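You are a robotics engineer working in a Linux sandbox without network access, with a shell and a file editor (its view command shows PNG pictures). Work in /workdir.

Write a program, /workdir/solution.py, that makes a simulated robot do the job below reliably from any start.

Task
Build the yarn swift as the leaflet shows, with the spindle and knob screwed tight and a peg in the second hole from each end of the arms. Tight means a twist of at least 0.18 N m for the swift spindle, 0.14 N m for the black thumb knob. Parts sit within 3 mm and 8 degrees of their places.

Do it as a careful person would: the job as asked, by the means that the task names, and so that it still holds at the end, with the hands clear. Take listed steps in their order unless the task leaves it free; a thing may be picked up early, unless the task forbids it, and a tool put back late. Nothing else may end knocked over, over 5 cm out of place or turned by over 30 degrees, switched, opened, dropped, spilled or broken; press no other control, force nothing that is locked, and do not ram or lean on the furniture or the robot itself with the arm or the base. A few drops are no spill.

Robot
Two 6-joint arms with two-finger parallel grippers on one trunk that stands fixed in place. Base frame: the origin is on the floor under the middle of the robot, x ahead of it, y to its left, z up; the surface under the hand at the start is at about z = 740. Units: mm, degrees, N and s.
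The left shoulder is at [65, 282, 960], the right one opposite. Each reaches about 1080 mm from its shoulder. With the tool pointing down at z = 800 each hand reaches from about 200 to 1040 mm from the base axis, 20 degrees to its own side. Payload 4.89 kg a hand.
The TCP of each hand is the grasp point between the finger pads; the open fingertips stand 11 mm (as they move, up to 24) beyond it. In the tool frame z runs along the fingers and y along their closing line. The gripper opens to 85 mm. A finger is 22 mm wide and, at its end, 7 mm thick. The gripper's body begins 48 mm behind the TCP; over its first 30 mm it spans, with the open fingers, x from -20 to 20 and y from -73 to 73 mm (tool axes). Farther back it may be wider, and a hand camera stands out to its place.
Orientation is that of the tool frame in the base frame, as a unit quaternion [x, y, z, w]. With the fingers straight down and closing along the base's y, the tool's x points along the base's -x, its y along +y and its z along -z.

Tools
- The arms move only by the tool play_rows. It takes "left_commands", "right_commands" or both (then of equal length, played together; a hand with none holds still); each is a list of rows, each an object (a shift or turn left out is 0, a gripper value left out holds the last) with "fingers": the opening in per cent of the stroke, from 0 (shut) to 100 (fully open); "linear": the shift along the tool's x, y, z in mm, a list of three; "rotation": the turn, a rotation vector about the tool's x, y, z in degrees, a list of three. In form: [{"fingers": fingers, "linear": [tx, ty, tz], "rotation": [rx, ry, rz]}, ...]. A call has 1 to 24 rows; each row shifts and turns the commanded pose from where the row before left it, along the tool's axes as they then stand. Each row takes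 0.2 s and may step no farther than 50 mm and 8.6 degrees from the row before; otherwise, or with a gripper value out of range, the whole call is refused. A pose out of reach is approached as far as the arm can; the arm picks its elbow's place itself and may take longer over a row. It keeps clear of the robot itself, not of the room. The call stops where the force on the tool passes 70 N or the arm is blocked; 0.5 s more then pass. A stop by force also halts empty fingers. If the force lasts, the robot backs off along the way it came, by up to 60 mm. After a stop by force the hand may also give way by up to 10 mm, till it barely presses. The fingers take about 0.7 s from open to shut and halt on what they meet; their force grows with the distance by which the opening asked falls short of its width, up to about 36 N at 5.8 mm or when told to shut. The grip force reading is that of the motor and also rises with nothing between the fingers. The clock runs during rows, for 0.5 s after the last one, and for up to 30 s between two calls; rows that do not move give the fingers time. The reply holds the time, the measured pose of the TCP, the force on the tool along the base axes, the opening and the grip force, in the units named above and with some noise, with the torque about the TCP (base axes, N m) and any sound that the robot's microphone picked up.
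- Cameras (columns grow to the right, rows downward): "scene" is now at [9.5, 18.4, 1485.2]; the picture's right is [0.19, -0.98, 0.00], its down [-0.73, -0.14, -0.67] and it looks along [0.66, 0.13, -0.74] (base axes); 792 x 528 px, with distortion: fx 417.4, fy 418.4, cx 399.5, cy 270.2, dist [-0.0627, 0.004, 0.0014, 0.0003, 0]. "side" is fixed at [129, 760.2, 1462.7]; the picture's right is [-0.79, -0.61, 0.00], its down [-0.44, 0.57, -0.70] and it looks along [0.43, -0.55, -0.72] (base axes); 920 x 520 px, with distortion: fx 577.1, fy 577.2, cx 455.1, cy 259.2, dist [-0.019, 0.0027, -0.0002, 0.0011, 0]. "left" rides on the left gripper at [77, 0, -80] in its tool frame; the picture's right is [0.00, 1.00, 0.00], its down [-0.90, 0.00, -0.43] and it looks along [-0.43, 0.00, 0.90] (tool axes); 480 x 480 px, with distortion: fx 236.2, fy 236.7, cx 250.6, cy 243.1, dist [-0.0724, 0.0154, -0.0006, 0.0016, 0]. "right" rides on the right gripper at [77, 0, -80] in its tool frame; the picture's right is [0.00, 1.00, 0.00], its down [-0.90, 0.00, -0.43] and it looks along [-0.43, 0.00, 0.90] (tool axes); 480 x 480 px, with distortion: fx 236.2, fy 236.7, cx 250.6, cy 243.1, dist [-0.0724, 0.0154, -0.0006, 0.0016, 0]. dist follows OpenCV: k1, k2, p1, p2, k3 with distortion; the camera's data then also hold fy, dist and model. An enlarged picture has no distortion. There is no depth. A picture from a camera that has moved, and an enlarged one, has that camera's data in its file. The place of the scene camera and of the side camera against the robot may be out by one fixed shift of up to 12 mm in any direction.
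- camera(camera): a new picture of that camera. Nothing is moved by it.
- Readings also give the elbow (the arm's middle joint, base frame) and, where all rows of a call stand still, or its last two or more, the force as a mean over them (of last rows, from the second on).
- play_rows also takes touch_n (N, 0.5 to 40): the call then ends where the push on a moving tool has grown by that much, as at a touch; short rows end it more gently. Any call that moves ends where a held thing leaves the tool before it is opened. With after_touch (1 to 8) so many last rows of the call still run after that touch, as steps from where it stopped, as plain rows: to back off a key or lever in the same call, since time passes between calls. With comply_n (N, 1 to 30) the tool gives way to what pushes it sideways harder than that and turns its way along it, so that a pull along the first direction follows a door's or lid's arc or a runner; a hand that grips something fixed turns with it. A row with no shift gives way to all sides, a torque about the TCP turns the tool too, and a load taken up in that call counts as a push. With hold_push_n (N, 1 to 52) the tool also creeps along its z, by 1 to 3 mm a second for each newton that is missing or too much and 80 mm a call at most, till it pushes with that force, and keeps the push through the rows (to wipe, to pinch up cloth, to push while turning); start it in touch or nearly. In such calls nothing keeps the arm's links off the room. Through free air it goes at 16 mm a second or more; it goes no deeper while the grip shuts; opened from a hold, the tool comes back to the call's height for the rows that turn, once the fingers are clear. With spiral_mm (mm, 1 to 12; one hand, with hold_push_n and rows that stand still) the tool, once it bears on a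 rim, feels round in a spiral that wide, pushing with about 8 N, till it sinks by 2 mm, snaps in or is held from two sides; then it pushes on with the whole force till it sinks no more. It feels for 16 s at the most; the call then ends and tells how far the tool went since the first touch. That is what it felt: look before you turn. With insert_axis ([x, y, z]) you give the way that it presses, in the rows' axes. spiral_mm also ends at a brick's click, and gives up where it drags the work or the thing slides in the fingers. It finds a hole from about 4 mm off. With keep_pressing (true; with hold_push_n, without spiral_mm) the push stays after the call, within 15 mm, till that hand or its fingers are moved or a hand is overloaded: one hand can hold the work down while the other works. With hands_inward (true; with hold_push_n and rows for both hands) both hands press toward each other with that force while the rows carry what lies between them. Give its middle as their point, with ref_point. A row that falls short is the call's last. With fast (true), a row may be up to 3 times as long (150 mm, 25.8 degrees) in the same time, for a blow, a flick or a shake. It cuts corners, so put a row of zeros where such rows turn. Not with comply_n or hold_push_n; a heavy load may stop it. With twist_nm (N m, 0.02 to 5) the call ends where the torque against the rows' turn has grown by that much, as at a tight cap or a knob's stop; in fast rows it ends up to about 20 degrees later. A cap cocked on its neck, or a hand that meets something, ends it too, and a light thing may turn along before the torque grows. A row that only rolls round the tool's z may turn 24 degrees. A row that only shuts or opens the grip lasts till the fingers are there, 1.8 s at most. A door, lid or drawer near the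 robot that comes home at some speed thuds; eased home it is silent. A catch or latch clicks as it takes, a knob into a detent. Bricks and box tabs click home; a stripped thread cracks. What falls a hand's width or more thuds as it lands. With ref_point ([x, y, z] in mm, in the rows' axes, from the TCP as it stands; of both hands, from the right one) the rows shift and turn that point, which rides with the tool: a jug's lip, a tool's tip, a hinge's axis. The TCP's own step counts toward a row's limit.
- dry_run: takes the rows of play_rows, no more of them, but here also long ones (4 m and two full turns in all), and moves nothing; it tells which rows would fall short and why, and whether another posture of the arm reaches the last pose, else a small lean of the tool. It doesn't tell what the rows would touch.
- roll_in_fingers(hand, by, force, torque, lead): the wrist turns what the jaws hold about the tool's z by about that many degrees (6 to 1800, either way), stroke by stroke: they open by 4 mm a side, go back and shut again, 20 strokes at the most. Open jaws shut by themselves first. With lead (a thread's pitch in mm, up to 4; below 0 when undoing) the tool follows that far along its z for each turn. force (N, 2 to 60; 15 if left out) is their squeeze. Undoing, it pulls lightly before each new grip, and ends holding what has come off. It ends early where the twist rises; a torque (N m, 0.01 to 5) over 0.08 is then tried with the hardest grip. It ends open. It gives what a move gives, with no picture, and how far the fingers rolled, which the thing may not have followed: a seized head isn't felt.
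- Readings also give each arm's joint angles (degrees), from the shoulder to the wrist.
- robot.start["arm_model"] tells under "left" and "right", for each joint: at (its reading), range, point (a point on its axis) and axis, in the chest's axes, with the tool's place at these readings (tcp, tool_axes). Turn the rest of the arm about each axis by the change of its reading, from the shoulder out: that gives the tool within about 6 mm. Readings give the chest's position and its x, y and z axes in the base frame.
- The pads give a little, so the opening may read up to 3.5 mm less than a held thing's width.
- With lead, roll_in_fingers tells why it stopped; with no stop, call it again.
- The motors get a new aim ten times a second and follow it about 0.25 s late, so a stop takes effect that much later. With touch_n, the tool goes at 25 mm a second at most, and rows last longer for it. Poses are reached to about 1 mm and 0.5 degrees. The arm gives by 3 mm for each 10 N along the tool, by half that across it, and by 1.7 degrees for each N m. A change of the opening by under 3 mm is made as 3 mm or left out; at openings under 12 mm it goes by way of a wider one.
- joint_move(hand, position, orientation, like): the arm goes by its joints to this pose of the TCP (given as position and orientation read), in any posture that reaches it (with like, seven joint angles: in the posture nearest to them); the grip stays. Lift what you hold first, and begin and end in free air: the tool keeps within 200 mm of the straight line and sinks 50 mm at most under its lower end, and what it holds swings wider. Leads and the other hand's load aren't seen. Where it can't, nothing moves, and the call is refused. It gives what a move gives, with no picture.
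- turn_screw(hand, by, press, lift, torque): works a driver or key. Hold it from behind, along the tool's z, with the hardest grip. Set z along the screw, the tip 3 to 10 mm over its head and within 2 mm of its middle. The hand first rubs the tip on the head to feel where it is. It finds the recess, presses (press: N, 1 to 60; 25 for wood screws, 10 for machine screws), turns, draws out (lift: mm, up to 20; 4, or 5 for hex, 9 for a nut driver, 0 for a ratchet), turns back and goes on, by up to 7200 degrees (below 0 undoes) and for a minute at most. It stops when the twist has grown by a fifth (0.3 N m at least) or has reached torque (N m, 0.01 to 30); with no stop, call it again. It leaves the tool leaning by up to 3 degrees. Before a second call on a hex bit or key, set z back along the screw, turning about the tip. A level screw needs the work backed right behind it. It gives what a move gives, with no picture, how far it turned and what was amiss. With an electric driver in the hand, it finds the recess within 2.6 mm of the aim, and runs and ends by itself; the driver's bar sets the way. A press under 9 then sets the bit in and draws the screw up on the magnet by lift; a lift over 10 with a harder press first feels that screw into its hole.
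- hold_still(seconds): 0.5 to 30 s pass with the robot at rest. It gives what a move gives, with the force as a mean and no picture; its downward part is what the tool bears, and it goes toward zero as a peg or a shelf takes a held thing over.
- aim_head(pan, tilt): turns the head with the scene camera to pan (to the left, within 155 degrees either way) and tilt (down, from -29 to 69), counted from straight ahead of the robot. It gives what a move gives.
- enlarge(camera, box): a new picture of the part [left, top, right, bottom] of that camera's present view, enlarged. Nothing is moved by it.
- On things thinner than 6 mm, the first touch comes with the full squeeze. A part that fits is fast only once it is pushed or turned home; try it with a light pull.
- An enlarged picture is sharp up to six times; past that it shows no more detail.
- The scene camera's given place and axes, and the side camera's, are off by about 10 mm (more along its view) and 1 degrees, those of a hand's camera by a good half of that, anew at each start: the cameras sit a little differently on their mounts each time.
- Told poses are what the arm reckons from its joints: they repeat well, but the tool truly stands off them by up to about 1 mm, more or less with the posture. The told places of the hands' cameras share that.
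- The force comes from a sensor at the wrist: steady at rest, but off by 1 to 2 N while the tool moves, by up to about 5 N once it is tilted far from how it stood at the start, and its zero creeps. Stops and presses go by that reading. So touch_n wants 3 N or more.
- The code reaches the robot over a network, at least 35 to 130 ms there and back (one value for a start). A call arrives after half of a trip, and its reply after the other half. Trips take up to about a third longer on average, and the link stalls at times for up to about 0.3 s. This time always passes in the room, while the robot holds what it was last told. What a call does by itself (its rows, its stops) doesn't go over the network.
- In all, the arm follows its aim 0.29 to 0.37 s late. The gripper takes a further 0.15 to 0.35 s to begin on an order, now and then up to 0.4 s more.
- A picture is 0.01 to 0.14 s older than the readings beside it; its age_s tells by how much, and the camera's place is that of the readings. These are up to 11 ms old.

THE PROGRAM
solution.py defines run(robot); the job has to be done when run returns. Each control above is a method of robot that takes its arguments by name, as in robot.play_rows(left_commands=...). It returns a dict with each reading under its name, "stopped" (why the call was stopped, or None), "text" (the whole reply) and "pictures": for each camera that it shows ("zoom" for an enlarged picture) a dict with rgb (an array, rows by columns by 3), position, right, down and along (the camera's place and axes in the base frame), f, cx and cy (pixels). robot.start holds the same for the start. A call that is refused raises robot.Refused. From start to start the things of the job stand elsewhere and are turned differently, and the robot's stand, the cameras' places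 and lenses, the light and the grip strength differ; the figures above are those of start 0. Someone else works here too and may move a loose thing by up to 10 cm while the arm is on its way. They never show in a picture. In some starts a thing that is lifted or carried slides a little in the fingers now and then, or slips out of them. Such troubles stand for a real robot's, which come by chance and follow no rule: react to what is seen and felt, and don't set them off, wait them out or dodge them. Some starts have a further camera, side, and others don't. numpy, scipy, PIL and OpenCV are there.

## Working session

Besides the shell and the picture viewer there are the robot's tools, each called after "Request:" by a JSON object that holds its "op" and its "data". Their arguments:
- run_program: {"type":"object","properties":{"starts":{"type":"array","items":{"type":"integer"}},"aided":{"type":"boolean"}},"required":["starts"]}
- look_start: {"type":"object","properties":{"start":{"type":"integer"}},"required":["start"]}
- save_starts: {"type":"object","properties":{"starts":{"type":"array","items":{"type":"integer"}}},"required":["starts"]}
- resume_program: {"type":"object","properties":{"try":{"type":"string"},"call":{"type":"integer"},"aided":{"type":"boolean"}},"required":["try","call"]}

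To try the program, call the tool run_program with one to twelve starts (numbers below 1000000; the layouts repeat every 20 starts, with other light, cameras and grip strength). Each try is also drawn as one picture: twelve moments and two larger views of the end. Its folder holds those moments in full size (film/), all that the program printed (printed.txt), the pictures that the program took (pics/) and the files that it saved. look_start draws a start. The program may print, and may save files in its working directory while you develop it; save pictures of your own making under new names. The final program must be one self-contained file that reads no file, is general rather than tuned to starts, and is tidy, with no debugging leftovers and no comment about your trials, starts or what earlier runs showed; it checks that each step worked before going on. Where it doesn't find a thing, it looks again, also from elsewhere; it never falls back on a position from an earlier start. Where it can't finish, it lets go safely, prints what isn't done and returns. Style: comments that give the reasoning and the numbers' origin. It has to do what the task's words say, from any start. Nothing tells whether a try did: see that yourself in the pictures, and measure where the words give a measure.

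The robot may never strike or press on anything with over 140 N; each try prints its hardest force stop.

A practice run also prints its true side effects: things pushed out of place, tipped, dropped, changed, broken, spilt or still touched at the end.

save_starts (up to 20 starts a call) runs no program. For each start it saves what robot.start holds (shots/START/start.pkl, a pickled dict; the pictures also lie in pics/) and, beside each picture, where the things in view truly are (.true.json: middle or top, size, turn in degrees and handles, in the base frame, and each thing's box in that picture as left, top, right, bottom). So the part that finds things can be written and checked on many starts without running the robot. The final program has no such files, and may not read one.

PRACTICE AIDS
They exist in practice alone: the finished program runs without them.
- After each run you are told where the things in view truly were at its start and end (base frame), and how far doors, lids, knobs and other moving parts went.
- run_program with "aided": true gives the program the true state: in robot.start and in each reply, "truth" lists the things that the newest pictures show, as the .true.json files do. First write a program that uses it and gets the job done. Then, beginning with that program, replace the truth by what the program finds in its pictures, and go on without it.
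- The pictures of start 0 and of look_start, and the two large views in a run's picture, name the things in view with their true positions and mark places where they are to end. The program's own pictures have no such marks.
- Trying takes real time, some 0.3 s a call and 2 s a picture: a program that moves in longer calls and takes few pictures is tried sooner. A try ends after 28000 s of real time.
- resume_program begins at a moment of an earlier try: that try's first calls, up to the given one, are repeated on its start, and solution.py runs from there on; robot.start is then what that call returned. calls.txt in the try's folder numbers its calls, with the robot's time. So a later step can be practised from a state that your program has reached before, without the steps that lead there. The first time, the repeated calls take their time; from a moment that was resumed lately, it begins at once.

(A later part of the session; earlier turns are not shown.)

```bash
cd /workdir && cat build.sh && wc -l src/* && cat src/a_head.py src/b_parts.py
```

```text
cd /workdir/src; cat a_head.py b_parts.py c_vision.py d_hand.py e_bench.py f_job.py > ../solution.py
[ "$1" = clean ] || cat z_debug.py >> ../solution.py
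[ "$1" = clean ] || [ -z "$1" ] || cat ../dev/$1.py >> ../solution.py
python3 -m py_compile ../solution.py && wc -l ../solution.py
  107 src/a_head.py
  152 src/b_parts.py
  275 src/c_vision.py
  194 src/d_hand.py
  409 src/e_bench.py
  460 src/f_job.py
   84 src/z_debug.py
 1681 total
"""Builds the yarn swift in the leaflet's order.

Units are mm, degrees and newtons, in the robot's base frame.  The left hand
handles the four bars and the right hand the small parts.  Every part is found
by its colour, measured by laying its outline over the edges in pictures of the
hand cameras, measured again in the fingers, set down under a touch guard and
then looked for in its seat.
"""
from collections import namedtuple

import cv2
import numpy as np
from scipy.optimize import least_squares
from scipy.spatial.transform import Rotation

TABLE = 740.0  # height of the table, from the robot's description
X, Y, Z = np.eye(3)
RANDOM = np.random.default_rng(0)


class Trouble(Exception):
    """A step went wrong in a way that a new attempt may put right."""


class Slipped(Trouble):
    """A part has fallen out of the fingers."""


class GiveUp(Exception):
    """The job cannot be finished."""


# ------------------------------------------------------------------ geometry

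def turn(vector):
    """Rotation matrix (or a stack of them) for a rotation vector in degrees."""
    return Rotation.from_rotvec(vector, degrees=True).as_matrix()


def turn_of(matrix):
    return Rotation.from_matrix(matrix).as_rotvec(degrees=True)


def unit(vector):
    return vector / (np.linalg.norm(vector, axis=-1, keepdims=True) + 1e-9)


def heading(vector):
    return float(np.degrees(np.arctan2(vector[1], vector[0])))


def wrap(angle, period=360.0):
    return (angle + period / 2) % period - period / 2


def tilt_of(axis):
    """Angle between an axis and the vertical."""
    return float(np.degrees(np.arccos(np.clip(axis[2], -1, 1))))


def at_height(point, z):
    return np.array([point[0], point[1], z], float)


class Pose(namedtuple("Pose", "p R")):
    """A place and a set of axes; `a @ b` is pose b taken in the frame of a."""

    def __matmul__(self, other):
        return Pose(self.p + self.R @ other.p, self.R @ other.R)

    def inverse(self):
        return Pose(-self.R.T @ self.p, self.R.T)

    def shifted(self, shift):
        return Pose(self.p + shift, self.R)

    def points(self, local):
        return self.p + np.asarray(local, float) @ self.R.T

    def moved(self, local):
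        """The same axes at a point that is given in them."""
        return Pose(self.points(local), self.R)

    @property
    def axis(self):
        return self.R[:, 2]

    @property
    def tilt(self):
        return tilt_of(self.axis)

    @property
    def yaw(self):
        return heading(self.R[:, 0])


def upright(point, yaw=0.0):
    return Pose(np.array(point, float), turn(Z * yaw))


def downward(yaw=0.0, pitch=0.0):
    """Tool axes, fingers down.  At yaw 0 the camera is on the robot's side.

    A positive pitch raises the camera and points the fingers toward its side.
    """
    return turn(Z * yaw) @ np.diag([-1.0, 1.0, -1.0]) @ turn(Y * pitch)


# --------------------------------------------------------------------- parts
# A part's origin is the middle of its underside; z is up and a bar lies along
# x.  Sizes were measured on the kit's parts.  An outline is a list of points
# with their tangents, one row of six numbers each.

def arc(centre, radius, count, span=360.0, u=X, v=Y):
    angle = np.radians(((np.arange(count) + 0.5) / count - 0.5) * span)[:, None]
    return np.hstack([centre + radius * (np.cos(angle) * u + np.sin(angle) * v),
                      np.cos(angle) * v - np.sin(angle) * u])


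def line(start, end, count):
    start, end = np.array(start, float), np.array(end, float)
    share = ((np.arange(count) + 0.5) / count)[:, None]
    return np.hstack([start + share * (end - start), np.tile(unit(end - start), (count, 1))])


class Bar:
    """A foot or an arm, with a half-lap notch in its top or its underside."""
    round = tall = False

    def __init__(self, name, colour, length, width, height, holes, notch_up):
        self.name, self.colour, self.holes, self.notch_up = name, colour, holes, notch_up
        self.length, self.width, self.height, self.bare = length, width, height, self

    def outline(self, eye):
        end, side, top = self.length / 2, self.width / 2, self.height
        notch = side + 0.5
        edges = []
        for s in (1, -1):
            # The edges have a 1.5 mm chamfer; a side that faces the camera
            # shows its lower edge as well.
            levels = [(side, top - 1.4)] + [(side, 1.0)] * int(s * eye[1] > side + 20)
            for y, z in levels:
                edges += [line([k * (notch + 2), s * y, z], [k * (end - 8), s * y, z], 16) for k in (1, -1)]
            edges.append(line([s * end, 8 - side, top - 1], [s * end, side - 8, top - 1], 6))
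            if self.notch_up:
                edges += [line([s * notch, 3 - side, top], [s * notch, side - 3, top], 6),
                          line([3 - notch, s * side, top / 2], [notch - 3, s * side, top / 2], 4)]
        for x, radius in self.holes:
            z = (top / 2 if self.notch_up and x == 0 else top) - (1.0 if radius > 3.55 else 0.0)
            edges.append(arc([x, 0, z], radius, 24 if x == 0 else 12))
        return np.vstack(edges)

    def contains(self, points):
        """A bar's outline leaves out by itself what the bar hides."""
        return np.zeros(points.shape[:-1], bool)

    def patches(self, lying=False):
        """Points that show the part's colour, and points that must not."""
        end, top = self.length / 2, self.height
        along = np.linspace(10 - end, end - 10, 14)
        inside = [[x, s * (self.width / 2 - 6), top] for x in along for s in (1, -1)]
        outside = [[s * (end + gap), y, top] for s in (1, -1) for gap in (8, 16) for y in (-6, 6)]
        outside += [[x, s * (self.width / 2 + 8), top] for x in along[1::4] for s in (1, -1)]
        return np.array(inside), np.array(outside)

    def body(self):
        """Points over the part's surface, for clearance checks."""
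        return np.array([[x, y, z] for x in np.linspace(-0.5, 0.5, 61) * self.length
                         for y in np.linspace(-0.5, 0.5, 5) * self.width for z in (0, self.height)])


class Round:
    """A turned part.  Its outline is drawn with x pointing toward the camera.

    circles are its sharp edges (radius, z), walls its solid stretches (radius,
    z, radius, z), ball is (radius, z), and face is the (radius, z) of the
    coloured top that the search looks for.  stem holds the circles and walls
    of a lower end that a socket or hole hides; `bare` is the part with them.
    """
    round = True

    def __init__(self, name, colour, width, height, circles, walls=(), ball=None, face=None, stem=None):
        self.name, self.colour, self.width, self.height = name, colour, width, height
        self.circles, self.walls, self.ball = circles, walls, ball
        self.face = face or (width / 2, height)
        self.length, self.tall = max(width, height), height > 2 * width
        self.bare = self if stem is None else Round(name, colour, width, height, circles + stem[0],
                                                    walls + stem[1], ball, face)

    def lower_end(self, top):
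        """The bare part up to that height."""
        return Round(self.name, None, self.width, top, [c for c in self.bare.circles if c[1] <= top],
                     [w for w in self.bare.walls if w[3] <= top])

    def outline(self, eye):
        edges = [arc(Z * z, r, int(12 + 2 * r)) for r, z in self.circles]
        for r0, z0, r1, z1 in self.walls:
            edges += [line([0, s * r0, z0], [0, s * r1, z1], int(2 + (z1 - z0) / 3)) for s in (1, -1)]
        if self.ball:
            r, z = self.ball
            edges.append(arc(Z * z, r, 36, span=260, u=np.cross(unit(eye - Z * z), Y)))
        return np.vstack(edges)

    def contains(self, points):
        """Which points lie more than 0.5 mm deep in the part."""
        radius, height = np.hypot(points[..., 0], points[..., 1]) + 0.5, points[..., 2]
        inside = [(z0 < height) & (height < z1) & (radius < r0 + (r1 - r0) * (height - z0) / (z1 - z0))
                  for r0, z0, r1, z1 in self.walls]
        if self.ball:
            inside.append(np.hypot(radius, height - self.ball[1]) < self.ball[0])
        return np.any(inside + [height < -1e3], axis=0)

    def patches(self, lying=False):
        if self.ball or lying:
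            flanks = [(r0, z) for r0, z0, _, z1 in self.walls for z in np.arange(z0 + 2, z1 - 1, 5.0)]
            inside = [[0, s * 0.4 * r, z] for r, z in flanks for s in (1, -1)]
            outside = [[0, s * (r + 6), z] for r, z in flanks for s in (1, -1)]
            return np.array(inside), np.array(outside + [[0, s, self.height + 6] for s in (-4, 4)])
        r, z = self.face
        return arc(Z * z, max(r - 4, 8.5), 12)[:, :3], arc(Z * z, r + 5, 12, span=240, u=-X)[:, :3]

    def body(self):
        return np.vstack([arc(Z * z, r0, 12)[:, :3] for r0, z0, _, z1 in self.bare.walls
                          for z in np.linspace(z0, z1, int(2 + (z1 - z0) / 10))]
                         + [arc(Z * self.height, 5, 6)[:, :3]])


ARM_HOLES = [(s * x, 5.0) for x in (95, 128, 161) for s in (1, -1)]
SECOND_HOLE = 128.0  # from the middle of an arm: the second hole from its end

NOTCHED_FOOT = Bar("notched foot", "pale", 280, 40, 24, [(0, 3.55)], notch_up=True)
CROSS_FOOT = Bar("cross foot", "dark", 280, 40, 24, [(0, 3.6)], notch_up=False)
PALE_ARM = Bar("pale arm", "pale", 360, 34, 18, [(0, 4.4)] + ARM_HOLES, notch_up=True)
DARK_ARM = Bar("dark arm", "dark", 360, 34, 18, [(0, 4.4)] + ARM_HOLES, notch_up=False)
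SPACER = Round("spacer", "pale", 34, 22, [(17, 20.8), (4.4, 20.8), (17, 0.6), (4.4, 1.2)], [(17, 1.5, 17, 20.5)])
RING = Round("nylon ring", "white", 42, 9, [(21, 7.8), (4.4, 7.8), (21, 0.3)], [(21, 0.8, 21, 7.4)])
WASHER = Round("brass washer", "brass", 24, 9, [(12, 8.1), (11.2, 9), (4.4, 8.1), (5.2, 9), (11.9, 0.5)],
               [(12, 0.8, 12, 7.7)])
KNOB = Round("thumb knob", "black", 30, 20, [(14, 19.4), (14.8, 14), (14.9, 0.6), (3.6, 0)], [(15, 1, 15, 17)])
SPINDLE = Round("spindle", "steel", 26, 108, [(12.4, 37.8), (2.85, 108.3), (12.6, 22.1)],
                [(3.9, 39, 3.9, 106), (13, 22.6, 13, 37.4)], face=(13, 38), stem=([(2.2, 0.5)], [(3, 1.5, 3, 21)]))
PEG = Round("peg", "pale", 18, 106, [], [(8, 17, 8, 42), (8, 42, 6.6, 86)], ball=(9.2, 97),
            stem=([(8, 16.1), (3.9, 0.3)], [(4.55, 1.5, 4.55, 15)]))
SOCKET = Round("socket", "black", 18, 16, [], [(9, 0, 9, 16)])

# Single features to aim at, each with its origin in the plane of its mouth.
FOOT_HOLE = Round("foot's hole", None, 7, 0, [(3.55, 0)])
PEG_HOLE = Round("peg hole", None, 10, 0, [(5, -1)])
ROD_TIP = Round("rod's tip", None, 8, 0, [(2.85, 0.3)], [(3.9, -12, 3.9, -2)])
KNOB_BORE = Round("knob's bore", None, 7, 0, [(3.6, 0)])


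def middle(part, pose):
    return pose.moved(Z * part.height / 2)


def about_middle(part, pose, rotation):
    """The part's pose after a turn about its middle, given in its own axes."""
    return (middle(part, pose) @ Pose(np.zeros(3), turn(rotation))).moved(-Z * part.height / 2)
```

```bash
cd /workdir && cat src/c_vision.py
```

```text
# -------------------------------------------------------------------- vision

# Ranges of log brightness, log red/blue and log green excess, each counted
# from the green table in the same picture, which cancels exposure and cast.
COLOURS = {
    "table": ((-1.0, -0.16, -0.045), (0.5, 0.16, 0.06)),
    "board": ((-0.75, -0.12, -0.17), (-0.15, 0.12, -0.06)),
    "pale": ((-0.6, 0.26, -0.10), (0.6, 0.80, 0.02)),
    "dark": ((-1.4, 0.14, -0.22), (-0.1, 0.85, -0.11)),
    "white": ((0.02, -0.12, -0.16), (0.9, 0.16, -0.06)),
    "steel": ((-0.19, -0.12, -0.16), (0.9, 0.20, -0.06)),
    "brass": ((-1.0, 0.55, 0.02), (0.7, 2.00, 0.60)),
    "black": ((-1.7, -0.12, -0.17), (-0.55, 0.12, -0.06)),
}
FINGER_ROW = 290  # below this row of a whole picture the hand's own fingers show


class View:
    """A picture, with its camera's place corrected for the mounting error."""

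    def __init__(self, picture, mount):
        self.rgb = np.asarray(picture["rgb"], np.float32)
        self.told = Pose(np.array(picture["position"], float),
                         np.column_stack([picture[k] for k in ("right", "down", "along")]))
        self.focal = np.array([picture["f"], picture.get("fy", picture["f"])], np.float32)
        self.centre = np.array([picture["cx"], picture["cy"]], np.float32)
        self.dist = [float(k) for k in picture.get("dist", [0.0] * 5)]
        self.fields, self.masks = {}, {}
        self.correct(mount)

    def correct(self, mount):
        self.camera = self.told @ Pose(mount[:3], turn(mount[3:]))

    def pixels(self, q):
        """Pixels of points given in the camera's own axes (OpenCV lens model)."""
        k1, k2, p1, p2 = self.dist[:4]
        depth = np.maximum(q[..., 2], 1.0)
        a, b = q[..., 0] / depth, q[..., 1] / depth
        r = np.minimum(a * a + b * b, 4.0)
        k = 1 + r * (k1 + k2 * r)
        return (self.centre[0] + self.focal[0] * (a * k + 2 * p1 * a * b + p2 * (r + 2 * a * a)),
                self.centre[1] + self.focal[1] * (b * k + 2 * p2 * a * b + p1 * (r + 2 * b * b)))

    def project(self, points):
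        return self.pixels((points - self.camera.p) @ self.camera.R)

    def place(self, local, places, axes):
        """Pixels of a part's points for a whole stack of trial poses."""
        axes = (self.camera.R.T @ axes).astype(np.float32)
        places = ((places - self.camera.p) @ self.camera.R).astype(np.float32)
        return self.pixels(places[:, None] + local.astype(np.float32) @ axes.transpose(0, 2, 1))

    def edges(self, blur):
        """Edge direction as (cos, sin) of twice the gradient's angle.

        Dividing by the strongest gradient nearby makes faint and bold edges
        count alike and peak on the edge itself; the floor, a multiple of the
        median, keeps the grain of the picture from counting as an edge.
        """
        blur = max(0.7, round(blur * 4) / 4)
        if blur not in self.fields:
            image = cv2.GaussianBlur(np.sqrt(self.rgb), (0, 0), blur)
            # Dark wood differs from the grey board in hue more than in brightness.
            image -= 0.75 * image.mean(2, keepdims=True)
            gx, gy = (cv2.Sobel(image, cv2.CV_32F, *order) for order in ((1, 0), (0, 1)))
            xx, xy, yy = ((a * b).sum(2) for a, b in ((gx, gx), (gx, gy), (gy, gy)))
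            reach = 2 * int(1.5 * blur + 0.5) + 1
            scale = cv2.dilate(xx + yy, np.ones((reach, reach))) + 4 * np.median(xx + yy) + 1e-3
            self.fields[blur] = np.dstack([xx - yy, 2 * xy]) / scale[..., None]
        return self.fields[blur]

    def mask(self, colour):
        """1 where a whole picture shows that colour within the table's outline."""
        if not self.masks:
            red, green, blue = cv2.split(np.log(cv2.GaussianBlur(self.rgb, (0, 0), 0.9) + 8))
            tone = np.dstack([green, red - blue, green - (red + blue) / 2])
            greenish = (tone[..., 2] > 0.07) & (red < green + 0.03) & (green > 4.2)
            if greenish.any():
                tone -= np.median(tone[greenish], axis=0)
            found = {name: cv2.inRange(tone, *limits) // 255 for name, limits in COLOURS.items()}
            table = cv2.morphologyEx(found["table"], cv2.MORPH_OPEN, np.ones((9, 9)))
            within = np.zeros_like(table)
            if table.any():
                cv2.fillConvexPoly(within, cv2.convexHull(cv2.findNonZero(table)), 1)
            within[FINGER_ROW:] = 0
            self.masks = {name: (m * within).astype(np.float32) for name, m in found.items()}
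        return self.masks[colour]

    def blank(self, part, pose):
        """Takes a thing that is accounted for out of the mask of its colour."""
        points = pose.points(part.body())
        if ((points - self.camera.p) @ self.camera.axis).min() > 10:
            hull = cv2.convexHull(np.column_stack(self.project(points)).round().astype(np.int32))
            cv2.fillConvexPoly(self.mask(part.colour), hull, 0)


def look_up(image, pixels):
    """Bilinear values of an image at 2-D arrays of pixels; 0 outside it."""
    u, v = (np.asarray(c, np.float32) for c in pixels)
    step = 30000  # remap takes no more rows than 32767
    return np.concatenate([cv2.remap(image, u[i:i + step], v[i:i + step], cv2.INTER_LINEAR)
                           for i in range(0, len(u), step)])


def facing(view, places, axes):
    """The same poses, each spun about its z so that x points at the camera."""
    up = axes[:, :, 2]
    side = unit(np.cross(up, view.camera.p - places + 1e-3 * X))
    return np.stack([np.cross(side, up), side, up], axis=2)


def visible_outline(part, view, pose):
    """The part's outline, less what the part itself hides."""
    if part.round:
        pose = Pose(pose.p, facing(view, pose.p[None], pose.R[None])[0])
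    eye = pose.inverse().points(view.camera.p)
    outline = part.outline(eye)
    sights = outline[:, None, :3] + unit(eye - outline[:, None, :3]) * np.arange(1, 70, 1.0)[:, None]
    hidden = part.contains(sights).any(1)
    return outline if hidden.all() else outline[~hidden]


def edge_match(part, outline, view, places, axes, blurs):
    """For each trial pose and outline point, how well a picture edge runs there.

    blurs are in mm on the part.  Also tells which points lie in the picture.
    """
    if part.round:
        axes = facing(view, places, axes)
    u, v = view.place(outline[:, :3], places, axes)
    du, dv = view.place(outline[:, :3] + outline[:, 3:], places, axes)
    du, dv = du - u, dv - v
    per_mm = view.focal[0] / np.linalg.norm((places + axes @ Z * part.height / 2).mean(0) - view.camera.p)
    field = sum(look_up(view.edges(b * per_mm), (u, v)) for b in blurs) / len(blurs)
    match = (field[..., 0] * (dv * dv - du * du) - field[..., 1] * 2 * du * dv) / (du * du + dv * dv + 1e-6)
    rows, columns = view.rgb.shape[:2]
    return np.maximum(match, 0), (u > 0) & (u < columns - 1) & (v > 0) & (v < rows - 1)


def quality_of(part, view, pose):
    """The mean match of the outline in one picture, from 0 to 1."""
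    match, seen = edge_match(part, visible_outline(part, view, pose), view, pose.p[None], pose.R[None], (0.6,))
    return float(match[seen].sum() / max(seen.sum(), 0.4 * seen.size))


def colour_match(part, view, places, axes):
    """Share of the part that has its colour, less that of its surroundings."""
    patches = part.patches(lying=tilt_of(axes[0, :, 2]) > 45)
    if part.round:
        axes = facing(view, places, axes)
    inside, outside = (look_up(view.mask(part.colour), view.place(local, places, axes)).mean(1) for local in patches)
    if part.colour == "black":  # it shines in places, and its shadow is black too
        return 0.5 + 0.5 * inside - 0.15 * outside
    return inside - 0.7 * outside


def evolve(score, trials, keep, rounds):
    """Differential evolution from the best of many trials; best first."""
    values = score(trials)
    order = np.argsort(-values)[:keep]
    trials, values = trials[order], values[order]
    for _ in range(rounds):
        leaders = trials[RANDOM.integers(keep // 6, size=keep)]
        a, b = trials[RANDOM.integers(keep, size=(2, keep))]
        bred = trials + 0.6 * (leaders - trials) + RANDOM.uniform(0.3, 0.9, (keep, 1)) * (a - b)
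        new = score(bred)
        trials, values = np.where((new > values)[:, None], bred, trials), np.maximum(new, values)
        order = np.argsort(-values)
        trials, values = trials[order], values[order]
    return trials


def fit(part, views, guess, spread, frame=None, effort=2500):
    """The pose near `guess` whose outline best lies on the pictures' edges.

    spread gives the range of three shifts and three turns along the axes of
    `frame` (the top of the part, if left out); zero holds one fixed.  Returns
    the pose and its quality: the mean match, from 0 to 1, in the worst view.
    """
    frame = frame or guess.moved(Z * part.height)
    spread = np.array(spread, float)

    def poses(trials):
        moves = trials * spread
        turns = turn(moves[:, 3:] @ frame.R.T)
        return frame.p + moves[:, :3] @ frame.R.T + turns @ (guess.p - frame.p), turns @ guess.R

    def best(trials):
        return Pose(*(stack[0] for stack in poses(trials[:1])))

    def scorer(near, blurs):
        outlines = [visible_outline(part, view, near) for view in views]

        def score(trials):
            places, axes = poses(trials)
            match = sum(edge_match(part, outline, view, places, axes, blurs)[0].mean(1)
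                        for outline, view in zip(outlines, views))
            # A weak pull toward the guess settles what the views leave open.
            beyond = np.maximum(np.abs(trials) - 1, 0).sum(1)
            return match / len(views) - 0.02 * (trials ** 2).sum(1) - beyond
        return score

    free = spread > 0
    # Wide edges first, to find the right basin; then sharp ones, for precision.
    trials = evolve(scorer(guess, (1.5, 0.6)), RANDOM.uniform(-1, 1, (effort, 6)) * free, 96, 20)
    sharp = scorer(best(trials), (0.6, 0.3))
    pose = best(evolve(sharp, trials[:30].repeat(10, 0) + RANDOM.normal(0, 0.05, (300, 6)) * free, 60, 25))
    return pose, min(quality_of(part, view, pose) for view in views)


def candidates(part, view, level, lying, count):
    """Likely poses of a part with its middle at height `level`, from a grid search."""
    step = 4.0 if not part.round else 3.0 if lying and part.tall else 2.0
    x, y = np.meshgrid(np.arange(-480, 480, step), np.arange(-480, 480, step))
    middles = np.column_stack([x.ravel(), y.ravel(), np.zeros(x.size)]) + at_height(view.camera.p, level)
    # Only places with the colour close by are worth a test.
    coloured = middles + (0 if lying else part.patches()[0].mean(0) - Z * part.height / 2)
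    near = cv2.dilate(view.mask(part.colour), np.ones((7, 7)))
    middles = middles[look_up(near, view.project(coloured[:, None]))[:, 0] > 0.5]
    if not len(middles):
        return []
    if lying:
        turns = [turn(Z * yaw) @ turn(Y * 90) for yaw in (range(0, 360, 6) if part.tall else range(0, 180, 20))]
    else:
        turns = [turn(Z * yaw) for yaw in ([0] if part.round else range(-90, 90, 3))]
    scores = np.array([colour_match(part, view, middles - R[:, 2] * part.height / 2, np.tile(R, (len(middles), 1, 1)))
                       for R in turns])
    best, axes = scores.max(0), np.array(turns)[scores.argmax(0)]
    places = middles - axes[:, :, 2] * part.height / 2
    if part.round and not lying:  # shadows blur a small part's colour, but not its rim
        outline = visible_outline(part, view, upright(at_height(view.camera.p, places[0, 2]) + X * 100))
        best *= 2 * edge_match(part, outline, view, places, axes, (1.5,))[0].mean(1)
    found = []
    while len(found) < count and best.max() > 0.2:
        k = best.argmax()
        found.append(Pose(places[k], axes[k]))
        best[np.linalg.norm(places - places[k], axis=1) < 30] = 0
    return found


def spot(part, view, level, spread, lying=False, count=4):
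    """Sightings of a part in one whole picture as (merit, pose), best first."""
    found = []
    for guess in candidates(part, view, level, lying, count):
        if lying:
            pose, quality = fit(part.bare, [view], guess, spread, middle(part, guess), effort=1200)
        else:
            pose, quality = fit(part, [view], guess, spread, effort=600)
        found.append((quality * float(colour_match(part, view, pose.p[None], pose.R[None])[0]), pose))
    return sorted(found, key=lambda pair: -pair[0])


def solve_mount(views, marks, height):
    """The camera's mounting error from sightings of one point at a known height.

    marks are that point's pixels in the views.  The priors are the errors
    that the robot's description gives: about 6 mm and 0.6 degrees.  Returns
    the mount, the point and each view's leftover error in mm.
    """
    def misses(values):
        result = []
        for view, mark in zip(views, marks):
            view.correct(values[:6])
            scale = np.linalg.norm(values[6:] - view.camera.p) / view.focal[0]
            result.append((np.array(view.project(values[6:])) - mark) * scale)
        return np.array(result)

    def residuals(values):
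        return np.r_[misses(values).ravel() / 0.2, values[:3] / 6, values[3:6] / 0.6, values[8] - height]

    start = np.r_[np.zeros(6), at_height(views[0].told.p, height)]
    values = least_squares(residuals, least_squares(residuals, start).x, loss="soft_l1").x
    return values[:6], values[6:], np.linalg.norm(misses(values), axis=1)
```

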